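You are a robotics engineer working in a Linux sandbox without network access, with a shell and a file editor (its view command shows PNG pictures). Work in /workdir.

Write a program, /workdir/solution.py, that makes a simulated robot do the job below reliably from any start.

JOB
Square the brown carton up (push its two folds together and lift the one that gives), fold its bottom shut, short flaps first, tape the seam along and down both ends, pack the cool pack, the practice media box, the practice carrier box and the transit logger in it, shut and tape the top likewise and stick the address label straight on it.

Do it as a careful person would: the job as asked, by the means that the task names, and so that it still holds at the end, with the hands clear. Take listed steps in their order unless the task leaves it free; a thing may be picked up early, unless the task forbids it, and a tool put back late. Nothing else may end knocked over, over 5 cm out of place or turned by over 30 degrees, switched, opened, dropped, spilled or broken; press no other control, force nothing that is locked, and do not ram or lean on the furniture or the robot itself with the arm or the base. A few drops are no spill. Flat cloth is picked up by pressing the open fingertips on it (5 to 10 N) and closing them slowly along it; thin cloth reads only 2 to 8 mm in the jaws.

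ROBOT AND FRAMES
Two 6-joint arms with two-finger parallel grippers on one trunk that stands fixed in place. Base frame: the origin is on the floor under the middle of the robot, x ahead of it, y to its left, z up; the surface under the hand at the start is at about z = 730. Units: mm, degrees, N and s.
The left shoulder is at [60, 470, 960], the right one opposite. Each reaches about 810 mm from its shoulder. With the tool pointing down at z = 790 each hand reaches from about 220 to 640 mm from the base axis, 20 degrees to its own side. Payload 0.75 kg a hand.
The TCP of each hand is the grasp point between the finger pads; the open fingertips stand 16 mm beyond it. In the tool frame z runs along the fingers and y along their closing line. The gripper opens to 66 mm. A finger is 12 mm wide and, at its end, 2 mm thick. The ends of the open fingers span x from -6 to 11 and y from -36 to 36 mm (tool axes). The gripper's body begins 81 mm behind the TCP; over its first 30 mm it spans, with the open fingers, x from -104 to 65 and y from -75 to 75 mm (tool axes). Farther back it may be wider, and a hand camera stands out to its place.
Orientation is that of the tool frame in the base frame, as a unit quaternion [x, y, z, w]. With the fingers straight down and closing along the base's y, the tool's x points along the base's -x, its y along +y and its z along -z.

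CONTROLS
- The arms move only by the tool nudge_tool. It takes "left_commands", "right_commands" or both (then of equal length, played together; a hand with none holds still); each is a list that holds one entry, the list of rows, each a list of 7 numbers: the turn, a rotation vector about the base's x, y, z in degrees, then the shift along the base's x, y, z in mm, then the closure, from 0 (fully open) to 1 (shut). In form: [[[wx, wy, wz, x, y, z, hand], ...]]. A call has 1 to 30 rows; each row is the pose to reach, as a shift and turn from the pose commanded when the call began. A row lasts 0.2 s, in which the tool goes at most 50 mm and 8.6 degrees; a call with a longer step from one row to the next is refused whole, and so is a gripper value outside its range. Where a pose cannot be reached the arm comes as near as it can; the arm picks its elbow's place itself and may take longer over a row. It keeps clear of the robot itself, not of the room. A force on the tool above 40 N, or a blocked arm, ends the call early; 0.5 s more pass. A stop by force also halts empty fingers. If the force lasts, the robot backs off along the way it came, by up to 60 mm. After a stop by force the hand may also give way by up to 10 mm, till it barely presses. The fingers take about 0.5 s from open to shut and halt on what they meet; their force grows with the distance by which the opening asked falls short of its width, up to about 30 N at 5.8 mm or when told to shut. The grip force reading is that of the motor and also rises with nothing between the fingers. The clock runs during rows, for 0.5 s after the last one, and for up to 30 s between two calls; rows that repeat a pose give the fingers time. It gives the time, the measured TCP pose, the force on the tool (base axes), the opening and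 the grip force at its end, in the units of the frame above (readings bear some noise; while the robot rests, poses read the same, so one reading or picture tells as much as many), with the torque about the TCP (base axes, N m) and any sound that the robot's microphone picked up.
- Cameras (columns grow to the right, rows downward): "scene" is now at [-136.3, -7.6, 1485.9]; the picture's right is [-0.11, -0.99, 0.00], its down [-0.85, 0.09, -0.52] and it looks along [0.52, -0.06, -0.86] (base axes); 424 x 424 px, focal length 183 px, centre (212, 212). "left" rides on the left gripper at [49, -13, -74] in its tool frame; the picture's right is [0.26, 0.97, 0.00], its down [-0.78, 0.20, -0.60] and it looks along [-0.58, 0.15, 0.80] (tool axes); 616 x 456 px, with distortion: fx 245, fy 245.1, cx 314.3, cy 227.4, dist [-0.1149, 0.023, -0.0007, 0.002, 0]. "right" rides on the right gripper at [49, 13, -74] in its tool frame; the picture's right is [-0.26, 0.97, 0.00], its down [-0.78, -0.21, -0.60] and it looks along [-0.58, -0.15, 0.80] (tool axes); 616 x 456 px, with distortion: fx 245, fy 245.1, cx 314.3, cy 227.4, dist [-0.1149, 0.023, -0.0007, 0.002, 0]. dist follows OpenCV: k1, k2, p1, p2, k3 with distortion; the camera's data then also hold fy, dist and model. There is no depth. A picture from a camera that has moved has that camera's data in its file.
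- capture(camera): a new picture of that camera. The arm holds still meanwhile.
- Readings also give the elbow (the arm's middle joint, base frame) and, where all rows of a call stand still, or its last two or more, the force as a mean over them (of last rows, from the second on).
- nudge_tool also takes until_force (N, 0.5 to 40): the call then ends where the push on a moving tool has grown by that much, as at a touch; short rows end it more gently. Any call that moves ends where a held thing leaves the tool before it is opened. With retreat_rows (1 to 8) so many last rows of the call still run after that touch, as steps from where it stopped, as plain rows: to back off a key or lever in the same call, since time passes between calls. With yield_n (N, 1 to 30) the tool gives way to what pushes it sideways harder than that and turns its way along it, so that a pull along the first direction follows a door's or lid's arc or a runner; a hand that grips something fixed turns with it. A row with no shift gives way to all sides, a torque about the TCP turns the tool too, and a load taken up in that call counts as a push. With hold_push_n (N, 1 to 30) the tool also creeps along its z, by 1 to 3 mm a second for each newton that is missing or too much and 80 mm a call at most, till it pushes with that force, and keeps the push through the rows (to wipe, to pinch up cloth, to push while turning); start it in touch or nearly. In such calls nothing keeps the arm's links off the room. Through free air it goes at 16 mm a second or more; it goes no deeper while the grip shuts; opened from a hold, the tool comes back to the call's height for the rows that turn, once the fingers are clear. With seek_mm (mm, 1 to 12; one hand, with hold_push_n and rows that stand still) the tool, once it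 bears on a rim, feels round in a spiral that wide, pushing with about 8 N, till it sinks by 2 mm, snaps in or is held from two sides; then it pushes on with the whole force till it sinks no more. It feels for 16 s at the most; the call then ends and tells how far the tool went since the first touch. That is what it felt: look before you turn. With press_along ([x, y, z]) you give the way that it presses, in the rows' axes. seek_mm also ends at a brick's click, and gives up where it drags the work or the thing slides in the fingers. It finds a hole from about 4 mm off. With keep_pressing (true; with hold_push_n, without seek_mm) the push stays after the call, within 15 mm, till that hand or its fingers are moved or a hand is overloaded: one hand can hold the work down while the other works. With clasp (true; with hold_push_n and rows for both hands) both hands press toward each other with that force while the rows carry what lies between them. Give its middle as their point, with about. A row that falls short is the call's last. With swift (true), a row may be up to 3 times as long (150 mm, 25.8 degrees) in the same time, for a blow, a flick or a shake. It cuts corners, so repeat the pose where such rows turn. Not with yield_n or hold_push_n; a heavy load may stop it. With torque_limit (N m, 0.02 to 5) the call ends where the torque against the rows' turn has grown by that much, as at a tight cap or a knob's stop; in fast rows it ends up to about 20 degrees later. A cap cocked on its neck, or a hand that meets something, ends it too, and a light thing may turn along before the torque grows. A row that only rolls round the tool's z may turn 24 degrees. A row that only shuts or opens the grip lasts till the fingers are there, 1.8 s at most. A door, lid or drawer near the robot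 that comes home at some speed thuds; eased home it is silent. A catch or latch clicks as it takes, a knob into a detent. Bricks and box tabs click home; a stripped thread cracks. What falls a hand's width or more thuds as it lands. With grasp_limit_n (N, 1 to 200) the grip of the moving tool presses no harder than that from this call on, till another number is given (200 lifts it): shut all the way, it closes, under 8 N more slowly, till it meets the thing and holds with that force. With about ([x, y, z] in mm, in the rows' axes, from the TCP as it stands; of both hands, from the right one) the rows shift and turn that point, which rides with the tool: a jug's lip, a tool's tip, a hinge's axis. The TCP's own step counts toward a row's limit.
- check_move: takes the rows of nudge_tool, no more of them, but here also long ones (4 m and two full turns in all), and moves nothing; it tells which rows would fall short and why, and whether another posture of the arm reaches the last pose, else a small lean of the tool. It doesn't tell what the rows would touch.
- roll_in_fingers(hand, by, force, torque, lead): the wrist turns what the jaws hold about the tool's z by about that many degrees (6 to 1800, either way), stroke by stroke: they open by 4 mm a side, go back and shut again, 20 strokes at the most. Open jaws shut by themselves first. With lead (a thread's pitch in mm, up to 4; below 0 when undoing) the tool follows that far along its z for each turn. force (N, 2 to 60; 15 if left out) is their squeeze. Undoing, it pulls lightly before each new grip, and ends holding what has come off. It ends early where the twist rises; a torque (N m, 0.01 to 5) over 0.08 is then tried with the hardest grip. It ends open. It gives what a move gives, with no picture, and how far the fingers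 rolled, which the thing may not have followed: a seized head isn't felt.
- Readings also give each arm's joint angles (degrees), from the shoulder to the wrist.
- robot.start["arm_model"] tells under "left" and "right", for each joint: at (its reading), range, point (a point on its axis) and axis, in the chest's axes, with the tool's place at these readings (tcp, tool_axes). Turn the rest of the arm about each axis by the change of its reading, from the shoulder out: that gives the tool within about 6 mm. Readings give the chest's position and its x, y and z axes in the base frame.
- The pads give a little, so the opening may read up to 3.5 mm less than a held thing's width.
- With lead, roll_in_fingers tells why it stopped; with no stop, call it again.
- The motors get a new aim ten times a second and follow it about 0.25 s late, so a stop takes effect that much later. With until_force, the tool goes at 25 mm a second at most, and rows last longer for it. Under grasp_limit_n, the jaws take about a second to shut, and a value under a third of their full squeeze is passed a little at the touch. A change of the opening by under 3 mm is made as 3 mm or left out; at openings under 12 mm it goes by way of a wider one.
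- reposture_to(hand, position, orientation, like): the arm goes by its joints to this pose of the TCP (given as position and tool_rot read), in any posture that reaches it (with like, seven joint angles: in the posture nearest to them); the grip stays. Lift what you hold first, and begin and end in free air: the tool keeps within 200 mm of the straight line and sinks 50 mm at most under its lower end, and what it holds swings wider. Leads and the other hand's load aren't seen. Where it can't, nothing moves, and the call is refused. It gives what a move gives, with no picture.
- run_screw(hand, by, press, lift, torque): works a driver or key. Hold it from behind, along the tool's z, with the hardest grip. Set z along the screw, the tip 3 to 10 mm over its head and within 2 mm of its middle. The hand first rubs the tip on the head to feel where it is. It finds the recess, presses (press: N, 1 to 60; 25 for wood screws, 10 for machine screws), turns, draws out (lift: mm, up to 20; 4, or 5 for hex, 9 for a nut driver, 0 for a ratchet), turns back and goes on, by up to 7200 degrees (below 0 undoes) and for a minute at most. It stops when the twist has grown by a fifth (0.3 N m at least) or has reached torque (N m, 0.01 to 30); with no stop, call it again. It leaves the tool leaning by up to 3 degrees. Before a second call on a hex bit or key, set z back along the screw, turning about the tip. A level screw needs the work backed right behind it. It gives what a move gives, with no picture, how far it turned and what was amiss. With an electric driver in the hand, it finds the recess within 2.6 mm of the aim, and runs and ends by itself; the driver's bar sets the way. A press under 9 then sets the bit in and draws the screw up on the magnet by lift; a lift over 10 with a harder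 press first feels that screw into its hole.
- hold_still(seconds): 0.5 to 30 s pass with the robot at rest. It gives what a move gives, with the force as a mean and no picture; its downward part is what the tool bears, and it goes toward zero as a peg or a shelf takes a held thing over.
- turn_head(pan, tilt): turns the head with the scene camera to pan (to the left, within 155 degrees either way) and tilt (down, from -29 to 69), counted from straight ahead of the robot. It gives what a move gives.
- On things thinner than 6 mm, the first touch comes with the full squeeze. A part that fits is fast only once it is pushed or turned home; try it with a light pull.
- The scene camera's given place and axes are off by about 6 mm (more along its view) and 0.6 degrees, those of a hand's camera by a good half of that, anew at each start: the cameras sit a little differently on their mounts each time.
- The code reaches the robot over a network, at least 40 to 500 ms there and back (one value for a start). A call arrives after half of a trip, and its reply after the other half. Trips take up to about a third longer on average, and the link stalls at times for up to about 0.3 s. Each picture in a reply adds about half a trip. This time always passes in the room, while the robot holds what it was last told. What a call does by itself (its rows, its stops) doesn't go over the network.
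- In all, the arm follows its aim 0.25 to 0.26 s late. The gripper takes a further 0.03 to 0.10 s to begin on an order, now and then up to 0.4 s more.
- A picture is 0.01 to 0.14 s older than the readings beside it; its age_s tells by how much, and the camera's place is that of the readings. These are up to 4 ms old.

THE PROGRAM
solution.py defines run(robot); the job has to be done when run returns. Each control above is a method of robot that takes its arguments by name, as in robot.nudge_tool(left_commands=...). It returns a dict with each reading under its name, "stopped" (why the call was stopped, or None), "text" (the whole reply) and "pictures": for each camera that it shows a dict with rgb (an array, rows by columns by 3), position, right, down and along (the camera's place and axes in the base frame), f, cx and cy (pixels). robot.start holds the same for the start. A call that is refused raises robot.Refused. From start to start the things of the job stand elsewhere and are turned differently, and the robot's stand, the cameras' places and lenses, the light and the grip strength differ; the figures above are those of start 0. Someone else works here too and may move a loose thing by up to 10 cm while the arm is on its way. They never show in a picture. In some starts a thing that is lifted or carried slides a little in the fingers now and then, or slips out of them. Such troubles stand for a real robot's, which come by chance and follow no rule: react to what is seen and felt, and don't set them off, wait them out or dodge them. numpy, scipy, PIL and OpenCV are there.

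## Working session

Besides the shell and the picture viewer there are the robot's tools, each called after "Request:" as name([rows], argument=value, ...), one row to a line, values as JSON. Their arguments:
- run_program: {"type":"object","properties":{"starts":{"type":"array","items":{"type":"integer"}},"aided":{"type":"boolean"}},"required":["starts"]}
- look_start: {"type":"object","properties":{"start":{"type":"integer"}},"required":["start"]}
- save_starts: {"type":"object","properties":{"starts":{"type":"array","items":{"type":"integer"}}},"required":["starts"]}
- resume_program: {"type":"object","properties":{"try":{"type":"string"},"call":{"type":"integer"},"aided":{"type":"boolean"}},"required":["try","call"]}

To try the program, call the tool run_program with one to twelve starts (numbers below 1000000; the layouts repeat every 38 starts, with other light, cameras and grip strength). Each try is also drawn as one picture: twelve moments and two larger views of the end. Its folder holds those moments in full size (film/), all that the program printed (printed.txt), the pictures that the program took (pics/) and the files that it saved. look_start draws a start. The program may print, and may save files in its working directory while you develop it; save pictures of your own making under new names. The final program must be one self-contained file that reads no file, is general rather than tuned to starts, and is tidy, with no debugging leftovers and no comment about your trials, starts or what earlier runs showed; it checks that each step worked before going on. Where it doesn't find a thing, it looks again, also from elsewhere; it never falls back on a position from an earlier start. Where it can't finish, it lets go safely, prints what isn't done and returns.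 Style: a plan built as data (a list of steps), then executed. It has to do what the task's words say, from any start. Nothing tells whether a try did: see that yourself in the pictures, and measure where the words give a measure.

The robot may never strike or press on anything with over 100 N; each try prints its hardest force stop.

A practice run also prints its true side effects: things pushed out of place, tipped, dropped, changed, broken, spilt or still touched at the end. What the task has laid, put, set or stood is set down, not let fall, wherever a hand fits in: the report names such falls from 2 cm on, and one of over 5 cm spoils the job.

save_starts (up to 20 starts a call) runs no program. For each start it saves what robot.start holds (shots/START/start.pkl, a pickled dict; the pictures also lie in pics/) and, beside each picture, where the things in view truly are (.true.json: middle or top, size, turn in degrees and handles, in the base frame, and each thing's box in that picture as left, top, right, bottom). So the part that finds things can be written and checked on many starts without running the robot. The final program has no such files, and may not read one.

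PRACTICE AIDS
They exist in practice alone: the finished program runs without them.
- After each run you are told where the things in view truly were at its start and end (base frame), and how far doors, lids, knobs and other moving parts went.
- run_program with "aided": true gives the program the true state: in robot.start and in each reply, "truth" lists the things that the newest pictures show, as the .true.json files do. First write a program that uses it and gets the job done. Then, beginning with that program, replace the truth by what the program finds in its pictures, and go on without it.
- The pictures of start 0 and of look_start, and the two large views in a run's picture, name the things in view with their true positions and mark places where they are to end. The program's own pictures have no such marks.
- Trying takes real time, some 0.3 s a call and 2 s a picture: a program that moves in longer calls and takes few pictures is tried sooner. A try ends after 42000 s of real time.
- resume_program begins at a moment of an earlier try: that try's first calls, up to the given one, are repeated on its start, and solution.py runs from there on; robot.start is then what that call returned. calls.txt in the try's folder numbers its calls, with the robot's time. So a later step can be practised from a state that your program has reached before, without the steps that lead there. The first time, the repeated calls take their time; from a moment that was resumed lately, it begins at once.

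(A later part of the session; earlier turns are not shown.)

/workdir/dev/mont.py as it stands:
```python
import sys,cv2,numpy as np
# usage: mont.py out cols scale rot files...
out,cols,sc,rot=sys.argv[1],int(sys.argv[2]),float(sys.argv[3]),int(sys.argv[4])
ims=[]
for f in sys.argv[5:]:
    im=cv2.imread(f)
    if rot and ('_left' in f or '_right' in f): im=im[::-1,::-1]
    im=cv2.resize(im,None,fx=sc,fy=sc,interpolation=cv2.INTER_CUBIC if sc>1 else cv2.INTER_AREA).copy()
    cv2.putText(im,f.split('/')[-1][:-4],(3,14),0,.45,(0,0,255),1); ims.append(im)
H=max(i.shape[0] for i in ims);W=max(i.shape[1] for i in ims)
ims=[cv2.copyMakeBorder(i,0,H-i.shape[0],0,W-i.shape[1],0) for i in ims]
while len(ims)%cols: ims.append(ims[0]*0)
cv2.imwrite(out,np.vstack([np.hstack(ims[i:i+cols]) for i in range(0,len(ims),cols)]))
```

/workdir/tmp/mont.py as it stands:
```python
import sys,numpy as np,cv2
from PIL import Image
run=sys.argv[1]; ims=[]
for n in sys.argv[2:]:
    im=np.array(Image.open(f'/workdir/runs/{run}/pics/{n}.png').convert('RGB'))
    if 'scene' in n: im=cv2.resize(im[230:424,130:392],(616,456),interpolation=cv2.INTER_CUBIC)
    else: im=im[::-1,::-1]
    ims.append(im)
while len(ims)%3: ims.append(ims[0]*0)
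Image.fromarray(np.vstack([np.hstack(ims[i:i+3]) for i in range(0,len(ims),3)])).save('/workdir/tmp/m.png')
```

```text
start 322: the program ran to its end; ended at 973 s after 672 calls; force stops 0; side effects: none; picture: runs/131_start322/film.png
truly, at the start (base frame, mm): brown carton middle [442.0, 77.0, 732.0], turned -99.0 degrees; cool pack middle [413.0, 399.0, 742.0], turned -87.0 degrees; brown carton inside top [398.0, 84.0, 808.0], turned -99.0 degrees; practice media box middle [492.0, 517.0, 749.0], turned -47.0 degrees; practice carrier box middle [490.0, 285.0, 743.0], turned 168.0 degrees; transit logger middle [301.0, 316.0, 739.0], turned -87.0 degrees; address label middle [411.0, -482.0, 806.0], turned -98.0 degrees; brown carton back bottom flap middle [332.0, -57.0, 741.0], turned to 0.0 degrees (shut 90.0, open 0.0); brown carton back wall middle [419.0, -71.0, 741.0], turned to 178.0 degrees (shut 90.0, open 0.0); brown carton front bottom flap middle [355.0, 91.0, 732.0], turned to 0.0 degrees (shut 90.0, open 0.0); brown carton back top flap middle [507.0, -84.0, 741.0], turned to 0.0 degrees (shut 90.0, open 0.0); brown carton left bottom flap middle [364.0, 125.0, 738.0], turned to 0.0 degrees (shut 90.0, open 0.0); brown carton left wall middle [448.0, 112.0, 738.0], turned to 2.0 degrees (shut 90.0, open 0.0); brown carton front top flap middle [530.0, 64.0, 732.0], turned to 0.0 degrees (shut 90.0, open 0.0); brown carton left top flap middle [532.0, 99.0, 738.0], turned to 0.0 degrees (shut 90.0, open 0.0); blue tape gun middle [453.0, -319.0, 759.0], turned -6.0 degrees
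truly, at the end (base frame, mm): brown carton middle [497.0, -81.0, 782.0], turned -68.0 degrees; address label middle [416.0, -117.0, 835.0], turned 22.0 degrees; label feeder middle [436.0, -486.0, 767.0], turned -97.0 degrees; blue tape gun middle [459.0, -322.0, 759.0], turned -6.0 degrees; brown carton right top flap middle [453.0, -182.0, 829.0], turned to 89.9 degrees (shut 90.0, open 0.0); brown carton right wall middle [469.0, -217.0, 782.0], turned to 87.6 degrees (shut 90.0, open 0.0); brown carton back top flap middle [393.0, -130.0, 833.0], turned to 90.3 degrees (shut 90.0, open 0.0); brown carton back wall middle [357.0, -144.0, 782.0], turned to 92.4 degrees (shut 90.0, open 0.0); brown carton front top flap middle [462.0, -96.0, 833.0], turned to 90.2 degrees (shut 90.0, open 0.0); brown carton left wall middle [385.0, -9.0, 782.0], turned to 87.6 degrees (shut 90.0, open 0.0); brown carton left top flap middle [401.0, -44.0, 829.0], turned to 89.9 degrees (shut 90.0, open 0.0)
truly, parts that move: brown carton back bottom flap turns from 90 (shut) to 0 (open) degrees: 0 at the start, 0 to 90.3 on the way, 90 at the end; brown carton back wall turns from 90 (shut) to 0 (open) degrees: 178 at the start, 45 to 178 on the way, 92.4 at the end; brown carton front bottom flap turns from 90 (shut) to 0 (open) degrees: 0 at the start, 0 to 90.3 on the way, 90 at the end; brown carton back top flap turns from 90 (shut) to 0 (open) degrees: 0 at the start, -30.8 to 90.3 on the way, 90.3 at the end; brown carton left bottom flap turns from 90 (shut) to 0 (open) degrees: 0 at the start, 0 to 108.3 on the way, 89.7 at the end; brown carton left wall turns from 90 (shut) to 0 (open) degrees: 2 at the start, 2 to 135 on the way, 87.6 at the end; brown carton front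 top flap turns from 90 (shut) to 0 (open) degrees: 0 at the start, -38.6 to 90.3 on the way, 90.2 at the end; brown carton left top flap turns from 90 (shut) to 0 (open) degrees: 0 at the start, 0 to 110.3 on the way, 89.9 at the end
Done.

start 324: the program ran to its end; ended at 1093 s after 733 calls; force stops 0; side effects: none; picture: runs/131_start324/film.png
truly, at the start (base frame, mm): brown carton middle [333.0, 26.0, 732.0], turned -90.0 degrees; cool pack middle [517.0, 219.0, 742.0], turned -71.0 degrees; brown carton inside top [288.0, 26.0, 808.0], turned -90.0 degrees; practice media box middle [355.0, 281.0, 749.0], turned 91.0 degrees; practice carrier box middle [247.0, 283.0, 743.0], turned -115.0 degrees; transit logger middle [337.0, 457.0, 739.0], turned -117.0 degrees; address label middle [337.0, -530.0, 806.0], turned -60.0 degrees; brown carton back wall middle [332.0, -124.0, 741.0], turned to 178.0 degrees (shut 90.0, open 0.0); brown carton back bottom flap middle [243.0, -124.0, 741.0], turned to 0.0 degrees (shut 90.0, open 0.0); brown carton front bottom flap middle [244.0, 26.0, 732.0], turned to 0.0 degrees (shut 90.0, open 0.0); brown carton left bottom flap middle [248.0, 61.0, 738.0], turned to 0.0 degrees (shut 90.0, open 0.0); brown carton left wall middle [333.0, 61.0, 738.0], turned to 2.0 degrees (shut 90.0, open 0.0); brown carton back top flap middle [421.0, -125.0, 741.0], turned to 0.0 degrees (shut 90.0, open 0.0); brown carton front top flap middle [422.0, 25.0, 732.0], turned to 0.0 degrees (shut 90.0, open 0.0); brown carton left top flap middle [418.0, 60.0, 738.0], turned to 0.0 degrees (shut 90.0, open 0.0); blue tape gun middle [363.0, -329.0, 759.0], turned 8.0 degrees
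truly, at the end (base frame, mm): brown carton middle [494.0, -84.0, 782.0], turned -68.0 degrees; address label middle [415.0, -117.0, 835.0], turned 19.0 degrees; label feeder middle [359.0, -517.0, 767.0], turned -59.0 degrees; blue tape gun middle [371.0, -328.0, 759.0], turned 8.0 degrees; brown carton right top flap middle [450.0, -184.0, 829.0], turned to 89.9 degrees (shut 90.0, open 0.0); brown carton right wall middle [466.0, -219.0, 782.0], turned to 87.7 degrees (shut 90.0, open 0.0); brown carton back top flap middle [390.0, -132.0, 833.0], turned to 90.2 degrees (shut 90.0, open 0.0); brown carton back wall middle [354.0, -146.0, 782.0], turned to 92.3 degrees (shut 90.0, open 0.0); brown carton front top flap middle [459.0, -98.0, 833.0], turned to 90.2 degrees (shut 90.0, open 0.0); brown carton left wall middle [382.0, -11.0, 782.0], turned to 87.7 degrees (shut 90.0, open 0.0); brown carton left top flap middle [398.0, -46.0, 829.0], turned to 89.9 degrees (shut 90.0, open 0.0)
truly, parts that move: brown carton back wall turns from 90 (shut) to 0 (open) degrees: 178 at the start, 45 to 178 on the way, 92.3 at the end; brown carton back bottom flap turns from 90 (shut) to 0 (open) degrees: 0 at the start, -0.1 to 90.3 on the way, 90 at the end; brown carton front bottom flap turns from 90 (shut) to 0 (open) degrees: 0 at the start, 0 to 90.3 on the way, 90 at the end; brown carton left bottom flap turns from 90 (shut) to 0 (open) degrees: 0 at the start, 0 to 108.3 on the way, 89.7 at the end; brown carton left wall turns from 90 (shut) to 0 (open) degrees: 2 at the start, 2 to 135 on the way, 87.7 at the end; brown carton back top flap turns from 90 (shut) to 0 (open) degrees: 0 at the start, -34.5 to 90.3 on the way, 90.2 at the end; brown carton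 front top flap turns from 90 (shut) to 0 (open) degrees: 0 at the start, -41.5 to 90.3 on the way, 90.2 at the end; brown carton left top flap turns from 90 (shut) to 0 (open) degrees: 0 at the start, 0 to 109.6 on the way, 89.9 at the end
Done.

start 341: the program ran to its end; ended at 1032 s after 726 calls; force stops 0; side effects: none; picture: runs/131_start341/film.png
truly, at the start (base frame, mm): cool pack middle [315.0, 151.0, 742.0], turned 40.0 degrees; brown carton inside top [324.0, -98.0, 808.0], turned -1.0 degrees; practice media box middle [288.0, 334.0, 749.0], turned 33.0 degrees; practice carrier box middle [456.0, 153.0, 743.0], turned 1.0 degrees; transit logger middle [523.0, 295.0, 739.0], turned -35.0 degrees; address label middle [318.0, -597.0, 806.0], turned -101.0 degrees; brown carton left top flap middle [292.0, 33.0, 738.0], turned to 0.0 degrees (shut 90.0, open 0.0); brown carton front top flap middle [327.0, 36.0, 732.0], turned to 0.0 degrees (shut 90.0, open 0.0); brown carton front bottom flap middle [323.0, -142.0, 732.0], turned to 0.0 degrees (shut 90.0, open 0.0); brown carton left bottom flap middle [288.0, -137.0, 738.0], turned to 0.0 degrees (shut 90.0, open 0.0); brown carton back bottom flap middle [473.0, -146.0, 741.0], turned to 0.0 degrees (shut 90.0, open 0.0); blue tape gun middle [376.0, -351.0, 759.0], turned -1.0 degrees; brown carton back top flap middle [477.0, 32.0, 741.0], turned to 0.0 degrees (shut 90.0, open 0.0); brown carton left wall middle [290.0, -52.0, 738.0], turned to 2.0 degrees (shut 90.0, open 0.0); brown carton back wall middle [475.0, -57.0, 741.0], turned to 178.0 degrees (shut 90.0, open 0.0); carton leaflet middle [707.0, -206.0, 863.0], turned -89.0 degrees
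truly, at the end (base frame, mm): brown carton middle [489.0, -87.0, 782.0], turned -68.0 degrees; address label middle [411.0, -127.0, 835.0], turned 22.0 degrees; label feeder middle [344.0, -602.0, 767.0], turned -101.0 degrees; blue tape gun middle [385.0, -356.0, 759.0], turned 0.0 degrees; brown carton right top flap middle [446.0, -187.0, 829.0], turned to 90.0 degrees (shut 90.0, open 0.0); brown carton right wall middle [461.0, -222.0, 782.0], turned to 88.2 degrees (shut 90.0, open 0.0); brown carton back top flap middle [384.0, -135.0, 833.0], turned to 90.3 degrees (shut 90.0, open 0.0); brown carton back wall middle [349.0, -149.0, 782.0], turned to 91.8 degrees (shut 90.0, open 0.0); brown carton front top flap middle [454.0, -102.0, 833.0], turned to 90.2 degrees (shut 90.0, open 0.0); brown carton left wall middle [377.0, -14.0, 782.0], turned to 88.2 degrees (shut 90.0, open 0.0); brown carton left top flap middle [392.0, -49.0, 829.0], turned to 90.0 degrees (shut 90.0, open 0.0)
truly, parts that move: brown carton left top flap turns from 90 (shut) to 0 (open) degrees: 0 at the start, 0 to 112.6 on the way, 90 at the end; brown carton front top flap turns from 90 (shut) to 0 (open) degrees: 0 at the start, -38.3 to 90.3 on the way, 90.2 at the end; brown carton front bottom flap turns from 90 (shut) to 0 (open) degrees: 0 at the start, 0 to 90.3 on the way, 90 at the end; brown carton left bottom flap turns from 90 (shut) to 0 (open) degrees: 0 at the start, 0 to 108.6 on the way, 89.7 at the end; brown carton back bottom flap turns from 90 (shut) to 0 (open) degrees: 0 at the start, 0 to 90.3 on the way, 90 at the end; brown carton back top flap turns from 90 (shut) to 0 (open) degrees: 0 at the start, -31.9 to 90.3 on the way, 90.3 at the end; brown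 carton left wall turns from 90 (shut) to 0 (open) degrees: 2 at the start, 2 to 135 on the way, 88.2 at the end; brown carton back wall turns from 90 (shut) to 0 (open) degrees: 178 at the start, 45 to 178 on the way, 91.8 at the end
Done.
```

View /workdir/runs/131_start320/film.png

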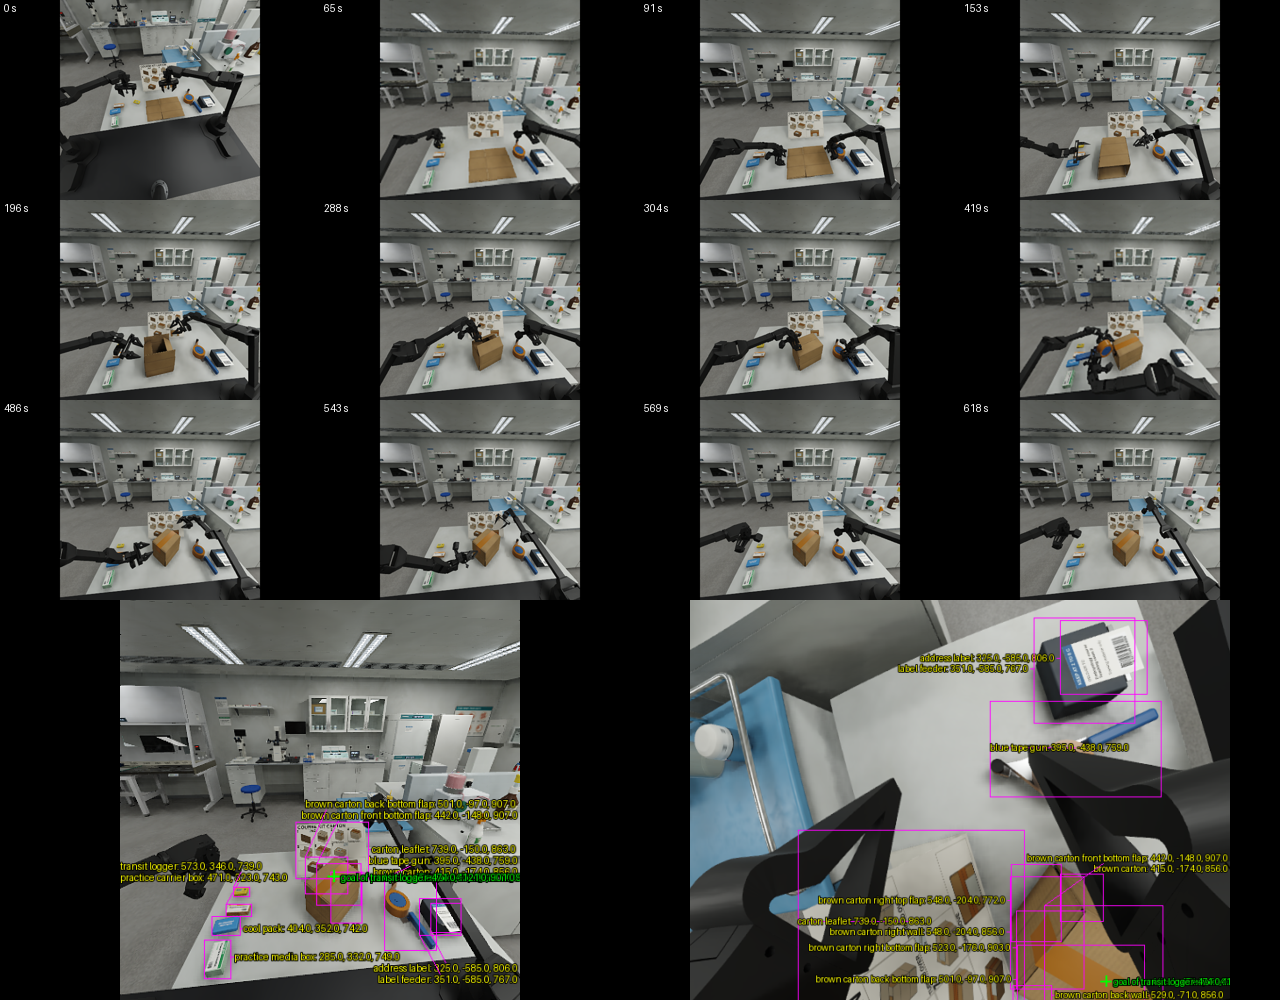

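```bash
cd /workdir; sed -n '335,410p' runs/131_start320/calls.txt | awk '{printf "%s:%s:%s ", $1,$2,substr($4,1,3)}'; echo; ls runs/131_start320/pics | grep png | tail -40 | tr '\n' ' '
```

```text
335:505.1:nud 336:507.2:nud 337:511.2:nud 338:511.4:cap 339:511.6:cap 340:511.8:cap 341:518.5:nud 342:519.6:hol 343:520.9:nud 344:521.0:cap 345:521.2:cap 346:521.5:cap 347:528.7:nud 348:535.4:nud 349:538.8:nud 350:539.0:cap 351:539.2:cap 352:539.4:cap 353:540.8:nud 354:541.0:cap 355:541.2:cap 356:541.4:cap 357:542.8:nud 358:543.0:cap 359:543.1:cap 360:543.4:cap 361:544.8:nud 362:544.9:cap 363:545.2:cap 364:545.4:cap 365:546.9:nud 366:547.1:cap 367:547.3:cap 368:547.5:cap 369:548.7:nud 370:549.9:hol 371:550.7:nud 372:552.2:nud 373:553.8:nud 374:560.7:nud 375:561.8:hol 376:562.7:nud 377:564.4:nud 378:565.4:nud 379:568.5:nud 380:568.6:cap 381:568.9:cap 382:569.1:cap 383:576.1:nud 384:577.0:nud 385:578.1:hol 386:578.2:cap 387:578.4:cap 388:578.6:cap 389:583.5:nud 390:584.7:hol 391:591.4:nud 392:593.4:nud 393:594.5:hol 394:595.4:nud 395:596.8:nud 396:598.0:nud 397:603.2:nud 398:604.4:hol 399:605.5:nud 400:607.2:nud 401:608.3:nud 402:610.4:nud 403:611.5:hol 404:612.4:nud 405:614.0:nud 406:615.2:hol 407:616.8:nud 408:617.9:hol 
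322_right.png 324_right.png 326_right.png 334_right.png 347_scene.png 348_left.png 349_right.png 351_scene.png 352_left.png 353_right.png 356_scene.png 357_left.png 358_right.png 367_scene.png 368_left.png 369_right.png 373_scene.png 374_left.png 375_right.png 379_scene.png 380_left.png 381_right.png 383_scene.png 384_left.png 385_right.png 387_scene.png 388_left.png 389_right.png 391_scene.png 392_left.png 393_right.png 395_scene.png 396_left.png 397_right.png 409_scene.png 410_left.png 411_right.png 415_scene.png 416_left.png 417_right.png 
```

```bash
cd /workdir && ls runs/131_start320/pics | grep png | tail -62 | head -27 | tr '\n' ' '; ls runs/131_start320/film; sed -n '285,335p' runs/131_start320/calls.txt | awk '{printf "%s:%s:%s ", $1,$2,substr($4,1,3)}'; python3 tmp/mont.py 131_start320 $(ls runs/131_start320/pics | grep png | tail -49 | head -15 | sed 's/.png//' | sed -n '1p;4p;7p;9p;10p;11p;12p;13p;14p'); python3 -c "
from PIL import Image; i=Image.open('/workdir/tmp/m.png'); i.resize((i.width*2//3,i.height*2//3)).save('/workdir/tmp/m.png')"
```

```text
269_right.png 271_right.png 273_right.png 275_right.png 277_right.png 279_right.png 286_right.png 288_right.png 290_right.png 292_right.png 294_right.png 296_right.png 298_right.png 300_right.png 305_right.png 307_right.png 309_right.png 311_right.png 313_right.png 316_right.png 318_right.png 320_right.png 322_right.png 324_right.png 326_right.png 334_right.png 347_scene.png 00_0s.png
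01_65s.png
02_91s.png
03_153s.png
04_196s.png
05_288s.png
06_304s.png
07_419s.png
08_486s.png
09_543s.png
10_569s.png
11_618s.png
285:415.3:cap 286:417.3:nud 287:417.4:cap 288:419.1:nud 289:419.2:cap 290:420.4:nud 291:420.6:cap 292:421.6:nud 293:421.8:cap 294:423.6:nud 295:423.8:cap 296:425.4:nud 297:425.6:cap 298:427.0:nud 299:427.1:cap 300:434.1:nud 301:435.4:nud 302:442.1:nud 303:444.7:nud 304:447.2:nud 305:453.7:nud 306:453.8:cap 307:460.8:nud 308:462.2:nud 309:468.9:nud 310:471.0:nud 311:472.3:nud 312:473.1:nud 313:474.0:nud 314:475.2:nud 315:476.5:nud 316:478.1:nud 317:483.1:nud 318:483.3:cap 319:483.5:cap 320:483.7:cap 321:486.3:nud 322:486.5:cap 323:486.6:cap 324:486.9:cap 325:493.9:nud 326:495.1:nud 327:495.2:cap 328:495.5:cap 329:495.7:cap 330:499.7:nud 331:500.8:hol 332:501.7:nud 333:502.8:hol 334:503.7:nud 335:505.1:nud 
```

View /workdir/tmp/m.png

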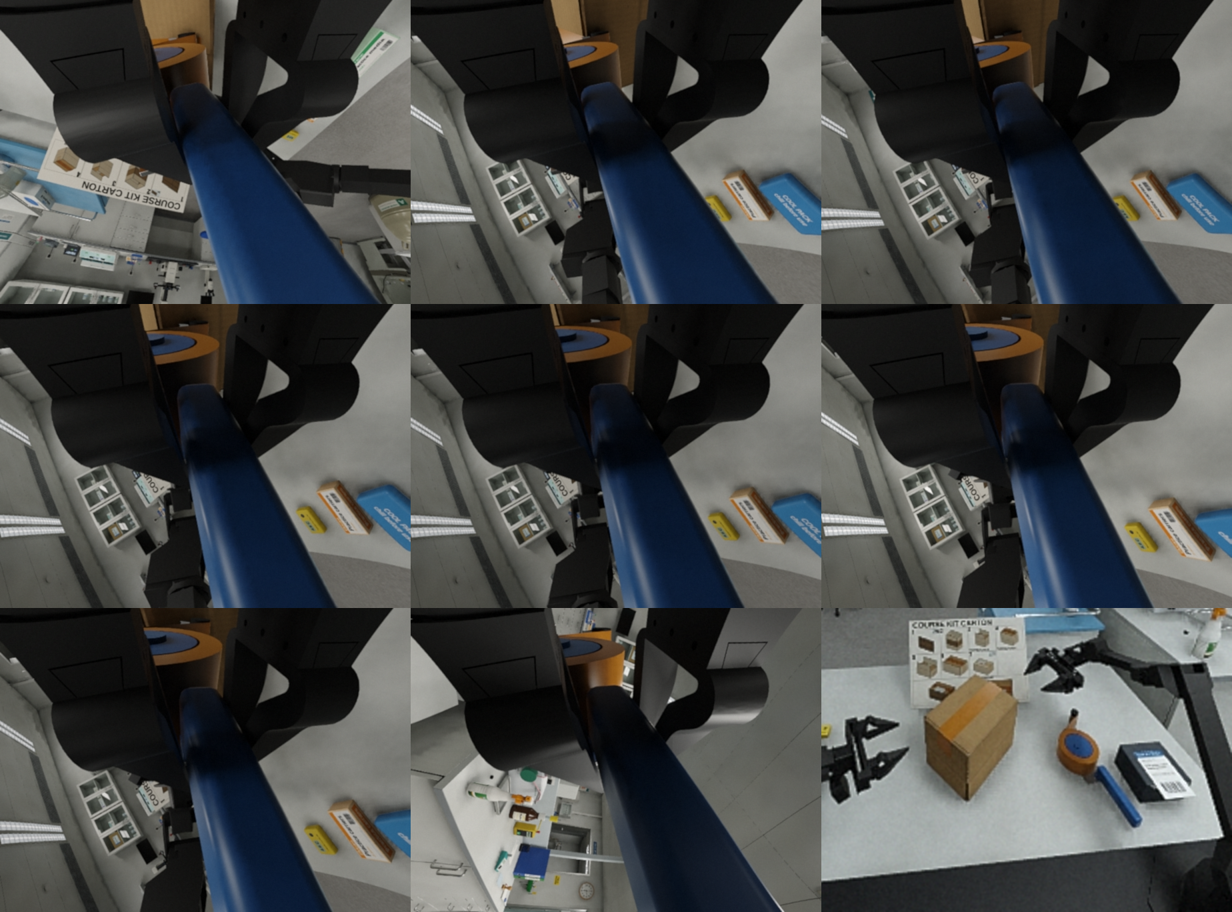

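```bash
cd /workdir && ls && cmp solution.py tmp/final131.py && wc -l solution.py src/*.py && grep -n "def " src/g_carton.py
```

```text
__pycache__
dev
pics
runs
shots
solution.py
src
start0
tmp
  2300 solution.py
   286 src/a_base.py
   138 src/c_cal.py
   169 src/d_rig.py
   367 src/e_see.py
   323 src/f_job.py
   414 src/g_carton.py
   360 src/h_tape.py
   142 src/i_label.py
     9 src/mk.py
   101 src/z_plan.py
  4609 total
5:def next_slide(job, place):
13:def sliding_way(job):
26:def sliding_spots(start, end):
28:    def awkwardness(pair):
35:def slide_flat(job):
38:    def hands(flat, z, press=0.0, drag=0.0, at=None):
50:    def above(flat):
73:def buckle(job):
77:    def hands(flat, left_tip, right_tip, left_force=ZERO, right_force=ZERO):
80:    def tips():
93:    def squeeze(push, lift=0, press=0):
109:def open_up(job):
113:    def fold(angle, push=0.0, off=ZERO):
131:def square_up(job):
139:    def base(box):
142:    def pin(box, off=ZERO, press=0.0):
145:    def corner(box, angle, off=ZERO, force=ZERO):
149:    def leaning(box, y, shear):
152:    def squat(box):
155:    def hands(out, up):
190:def clasp(arm, middle, turn, tilt, gap=0.0, force=0.0, spot=ZERO, roll=0.0, spin=0.0, grip=OPEN):
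198:def raised(place, by):
202:def stand_up(job):
206:    def hands(middle, angle, gap=0.0, force=7.0):
222:def slide_box(job, spot, within):
226:    def hands(middle, gap=0.0):
247:def turn_over(job):
251:    def hands(middle, angle, gap=0.0):
275:def inspect(job):
290:def spread_flaps(job):
294:    def hands(box, angle, back=0.0, up=0.0):
316:def fold_short_flaps(job):
319:    def hands(box, angle, out=0.0, up=0.0):
339:def on_long_flap(box, side, angle, y, R, radius=56.0, off=0.0, press=0.0, finger=0):
348:def fold_far_flap(job):
352:    def near_hand(box, point, lean=55, force=ZERO):
355:    def far_hand(box, point, roll=0, force=ZERO):
358:    def astride(box, y, z):
362:    def crease(angle, radius=56, **contact):
389:def fold_near_flap(job):
393:    def hand(arm, box, angle, **contact):
396:    def hands(box, off):
399:    def sweep(arm, start, press, creased=False):
```

```bash
cd /workdir && cat src/a_base.py
```

```text
"""Erect, fill, tape and label a carton with a two-armed robot. Units: mm, degrees, N."""
import contextlib
import itertools
from collections import namedtuple

import cv2
import numpy as np
from scipy.optimize import least_squares
from scipy.spatial.transform import Rotation


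class Trouble(Exception):
    """A step did not turn out as it should."""


class Overload(Trouble):
    """The robot ended a move because of the force that it read."""


# ---------------------------------------------------------------- geometry

X, Y, Z = np.eye(3)
ZERO = np.zeros(3)
TABLE = 730.0
FINGER = 16.0
OPEN, SHUT = 0.0, 1.0


def vec(*values):
    return np.array(values, float)


def norm(v):
    return float(np.linalg.norm(v))


def unit(v):
    return np.asarray(v, float) / max(norm(v), 1e-9)


def cos_sin(angle):
    return np.cos(np.radians(angle)), np.sin(np.radians(angle))


def bearing(y, x):
    return np.degrees(np.arctan2(y, x))


def rot_x(angle):
    c, s = cos_sin(angle)
    return np.array([[1, 0, 0], [0, c, -s], [0, s, c]])


def rot_y(angle):
    c, s = cos_sin(angle)
    return np.array([[c, 0, s], [0, 1, 0], [-s, 0, c]])


def rot_z(angle):
    c, s = cos_sin(angle)
    return np.array([[c, -s, 0], [s, c, 0], [0, 0, 1]])


def rotation(turn):
    return cv2.Rodrigues(np.radians(np.asarray(turn, float)))[0]


def turn_of(R):
    return np.degrees(Rotation.from_matrix(R).as_rotvec())


def frame(z, x):
    """Axes with the given z and an x as near as can be to the given one."""
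    z = unit(z)
    y = unit(np.cross(z, x))
    return np.column_stack([np.cross(y, z), y, z])


def corners(low, high):
    return np.array(list(itertools.product(*zip(low, high))), float)


def skin(low, high, pitch=18):
    """Points spread over the surface of an axis-aligned block."""
    axes = [np.linspace(a, b, int(abs(b - a) / pitch) + 2) for a, b in zip(low, high)]
    points = np.array(list(itertools.product(*axes)))
    return points[(np.isclose(points, low) | np.isclose(points, high)).any(1)]


class Place(namedtuple("Place", "x y yaw z", defaults=(0.0,))):
    """A level frame, z above the table."""

    @property
    def R(self):
        return rot_z(self.yaw)

    def world(self, points):
        return np.asarray(points, float) @ self.R.T + (self.x, self.y, TABLE + self.z)

    def local(self, points):
        return (points - self.world(ZERO)) @ self.R

    def tip(self, point, R, force=ZERO, grip=OPEN, finger=0):
        """The pose with the fingertips (or one finger's, -1 or 1) at a point, all given in this frame."""
        return self.pose(point, R, vec(0, 34 * finger, FINGER), force, grip)

    def pose(self, point, R, lever=ZERO, force=ZERO, grip=None):
        """The pose that brings the lever's end, which rides with the tool, to a point and pushes there."""
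        return Pose(self.world(point - R @ lever), self.R @ R, grip, self.R @ force, lever)

    def toward(self, other, share):
        return Place(*(a + (b - a) * share for a, b in zip(self, other)))

    def aligned(self, other):
        """Turned by half turns, to lie most like the other."""
        return self._replace(yaw=self.yaw - 180 * round((self.yaw - other.yaw) / 180))

    def distance(self, other):
        return np.hypot(self.x - other.x, self.y - other.y) + 100 * np.radians(abs(self.aligned(other).yaw - other.yaw))


class Block(namedtuple("Block", "place low high")):
    """An obstacle, given by two corners in a frame on the table."""

    def gap(self, points):
        local = self.place.local(points)
        outside = np.maximum(vec(*self.low) - local, local - self.high)
        return (np.linalg.norm(np.maximum(outside, 0), axis=1) + np.minimum(outside.max(1), 0)).min()


class Pose(namedtuple("Pose", "p R grip force lever", defaults=(None, ZERO, ZERO))):
    """A pose of the TCP, the closure, and the force that the tool is to exert at a point in tool axes."""

    @property
    def tip(self):
        return self.p + self.R[:, 2] * FINGER

    def shifted(self, shift):
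        return Pose(self.p + shift, self.R, self.grip, ZERO, self.lever)

    def gripping(self, grip):
        return self._replace(grip=grip)


DOWN = frame(-Z, -X)


def sideways(arm, lean):
    """A hand that leans toward its own side, with its closing line along x."""
    return rot_x(-arm.side * lean) @ rot_z(90 * arm.side) @ DOWN


def closure(opening):
    return max(0.0, 1 - opening / 66)


# ---------------------------------------------------------------- one arm

UPPER_ARM, FOREARM, HAND, ELBOW_KINK = 305.9, 300.0, 199.7, 11.25
JOINT_RANGE = np.array([[-175, 175], [-104, 70], [ELBOW_KINK + 5, 178], [-175, 175], [-105, 126], [-175, 175]])
JOINT_STIFFNESS = vec(70, 170, 190, 65, 90, 30)  # N m per radian
JOINT_FRICTION = vec(0.15, 0.72, 0.42, 0.33, 0.33, 0.25)  # degrees by which a moving joint trails
JOINT_SAG = vec(0, 0.13, 0.11, 0.5, 0.5, 1.3)  # degrees per N m of the arm's own weight
NO_LOAD = (0.0, ZERO), np.zeros((0, 3))
HAND_BODY = np.vstack([skin((-32, -75, -110), (32, 75, -81)), skin((-104, -22, -130), (-32, 22, -85)),
                       skin((32, -31, -100), (65, 31, -70)), skin((-35, -35, -235), (35, 35, -110), 40)])


def hand_points(grip):
    """Points on the hand's surface, in tool axes."""
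    half = 33 * (1 - grip)
    sections = [(FINGER, -6, 11, 2.5), (-2, -12, 15, 8), (-20, -17, 20, 14), (-38, -23, 24, 19), (-58, -28, 28, 26)]
    fingers = [(x, side * (half + y), z) for z, back, front, thick in sections
               for x in (back, 2, front) for y in (0, thick) for side in (1, -1)]
    return np.vstack([fingers, HAND_BODY])


class Arm:
    """Kinematics, calibration and servo model of one arm. Its joint angles and poses are the true ones."""

    def __init__(self, name):
        self.name = name
        self.side = 1 if name == "left" else -1
        self.shoulder = self.given_shoulder = vec(60, 470 * self.side, 960)
        self.tilt = np.eye(3)
        self.encoder_error = np.zeros(6)
        self.slack = np.zeros(6)
        self.bias = np.zeros(6)
        self.load, self.carried = NO_LOAD  # weight and where it acts, and points on the carried thing, in tool axes
        self.q = self.now = self.gap = self.wrench = None  # as measured
        self.goal = self.goal_q = None  # as wanted
        self.drive = self.aim = None  # as told to the motors, without and with the allowance for friction
        self.doubt = 1.0  # how far the aim is in doubt, from 0 to 1

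    def chain(self, q):
        """The TCP's position and axes, and each joint's axis and a point on it."""
        s = -self.side
        waist = self.tilt @ rot_z(s * q[0])
        forearm = waist @ rot_y(q[1] + q[2])
        rolled = forearm @ rot_z(s * q[3])
        R = rolled @ rot_y(q[4]) @ rot_z(s * q[5])
        elbow = self.shoulder + (waist @ rot_y(q[1] + ELBOW_KINK))[:, 2] * UPPER_ARM
        wrist = elbow + forearm[:, 2] * FOREARM
        axes = np.array([s * Z, waist[:, 1], waist[:, 1], s * forearm[:, 2], rolled[:, 1], s * R[:, 2]])
        return wrist + R[:, 2] * HAND, R, axes, np.array([self.shoulder, self.shoulder, elbow, elbow, wrist, wrist])

    def pose(self, q, grip=None):
        return Pose(*self.chain(q)[:2], grip)

    def joints(self, pose, near=None):
        """Joint angles for a pose: the wrist bent its usual way, or whichever way lies nearer to near."""
        s = -self.side
        wrist = (pose.p - pose.R[:, 2] * HAND - self.shoulder) @ self.tilt
        waist = bearing(wrist[1], wrist[0])
        cosine = (wrist @ wrist - UPPER_ARM ** 2 - FOREARM ** 2) / (2 * UPPER_ARM * FOREARM)
        elbow = np.degrees(np.arccos(np.clip(cosine, -1, 0.985)))
        c, n = cos_sin(elbow)
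        lean = bearing(np.hypot(*wrist[:2]), wrist[2]) - bearing(FOREARM * n, UPPER_ARM + FOREARM * c)
        M = (self.tilt @ rot_z(waist) @ rot_y(lean + elbow)).T @ pose.R
        bend = np.degrees(np.arccos(np.clip(M[2, 2], -1, 1)))
        ways = [vec(s * waist, lean - ELBOW_KINK, elbow + ELBOW_KINK, s * bearing(w * M[1, 2], w * M[0, 2]),
                    w * bend, s * bearing(w * M[2, 1], -w * M[2, 0])) for w in (1, -1)]
        return ways[0] if near is None else min(ways, key=lambda q: abs(q - near).sum())

    def margin(self, q):
        """Degrees to the nearest joint limit, or to a stretched arm."""
        read = q - self.encoder_error
        return min((read - JOINT_RANGE[:, 0]).min(), (JOINT_RANGE[:, 1] - read).min(), q[2] - ELBOW_KINK - 16)

    def give(self, q, force=ZERO, lever=ZERO):
        """How far the motors' aims must lie beyond q to bear the arm and its load and to exert the force."""
        p, R, axes, pivots = self.chain(q)
        shoulder, elbow, wrist = pivots[::2]

        def torque(point, push):
            return (np.cross(point - pivots, push) * axes).sum(1) / 1000

        masses = ((1, 0.79, shoulder + 0.74 * (elbow - shoulder)), (3, 0.73, elbow + 0.62 * (wrist - elbow)),
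                  (5, 0.91, wrist + R @ vec(-16, 0, 93)))
        weight = sum(torque(point, Z * 9.81 * mass) * (np.arange(6) <= joint) for joint, mass, point in masses)
        effort = torque(p + R @ lever, force) + torque(p + R @ self.load[1], Z * self.load[0])
        return JOINT_SAG * weight + np.degrees(effort / JOINT_STIFFNESS)

    def mounted(self, p, R):
        """A pose as the robot gives it, moved along with the error of the arm's mount."""
        return Pose(self.shoulder + self.tilt @ (p - self.given_shoulder), self.tilt @ R)

    def read(self, reply):
        pose = self.mounted(reply[self.name + "_position"], Rotation.from_quat(reply[self.name + "_tool_rot"]).as_matrix())
        self.q = self.joints(pose, np.delete(vec(*reply[self.name + "_joint angles"]), 2)) + self.encoder_error
        self.gap = reply[self.name + "_finger_gap"]
        self.now = self.pose(self.q, closure(self.gap))
        self.wrench = vec(*reply[self.name + "_ft_force"], *reply[self.name + "_moment"])

    def find_aim(self):
        """Work out the motors' present aims from the torque that they make."""
        p, _, axes, pivots = self.chain(self.q - self.encoder_error)
        torque = ((np.cross(p - pivots, self.wrench[:3]) / 1000 + self.wrench[3:]) * axes).sum(1)
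        unloaded = self.give(self.q, -Z * self.load[0], self.load[1])
        self.aim = self.q - self.encoder_error + unloaded - np.degrees(torque / JOINT_STIFFNESS)
        self.bias, self.doubt = np.zeros(6), 0.9

    def refine_aim(self):
        """After a long move through free air, what the arm has missed tells where its aim truly is."""
        self.aim = self.aim + self.doubt * np.clip(self.q - self.goal_q - self.bias, -2, 2)
        self.doubt = max(self.doubt / (1 + self.doubt), 0.1)

    def start_afresh(self, grip):
        self.goal, self.goal_q = self.now.gripping(grip), self.q
        self.drive = self.q - self.encoder_error + self.give(self.q)

    def command(self, q, pose):
        """The motors' aims and the closure that bring the arm to q and have it do what the pose says."""
        drive = q - self.encoder_error + self.give(q, pose.force, pose.lever)
        self.slack = np.clip(self.slack + (drive - self.drive) / 0.15, -1, 1)
        self.drive, self.goal, self.goal_q = drive, pose, q
        return np.clip(drive + self.slack * JOINT_FRICTION + self.bias, *JOINT_RANGE.T), pose.grip

    def miss(self):
        """How far the fingertips and the carried thing are from where they should be."""
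        points = np.vstack([corners((0, -35, FINGER), (0, 35, FINGER)), self.carried])
        return np.linalg.norm(points @ (self.now.R - self.goal.R).T + self.now.p - self.goal.p, axis=1).max()

    def surface(self, pose):
        """Points on the hand and on what it carries."""
        return np.vstack([hand_points(pose.grip or OPEN), self.carried]) @ pose.R.T + pose.p
```

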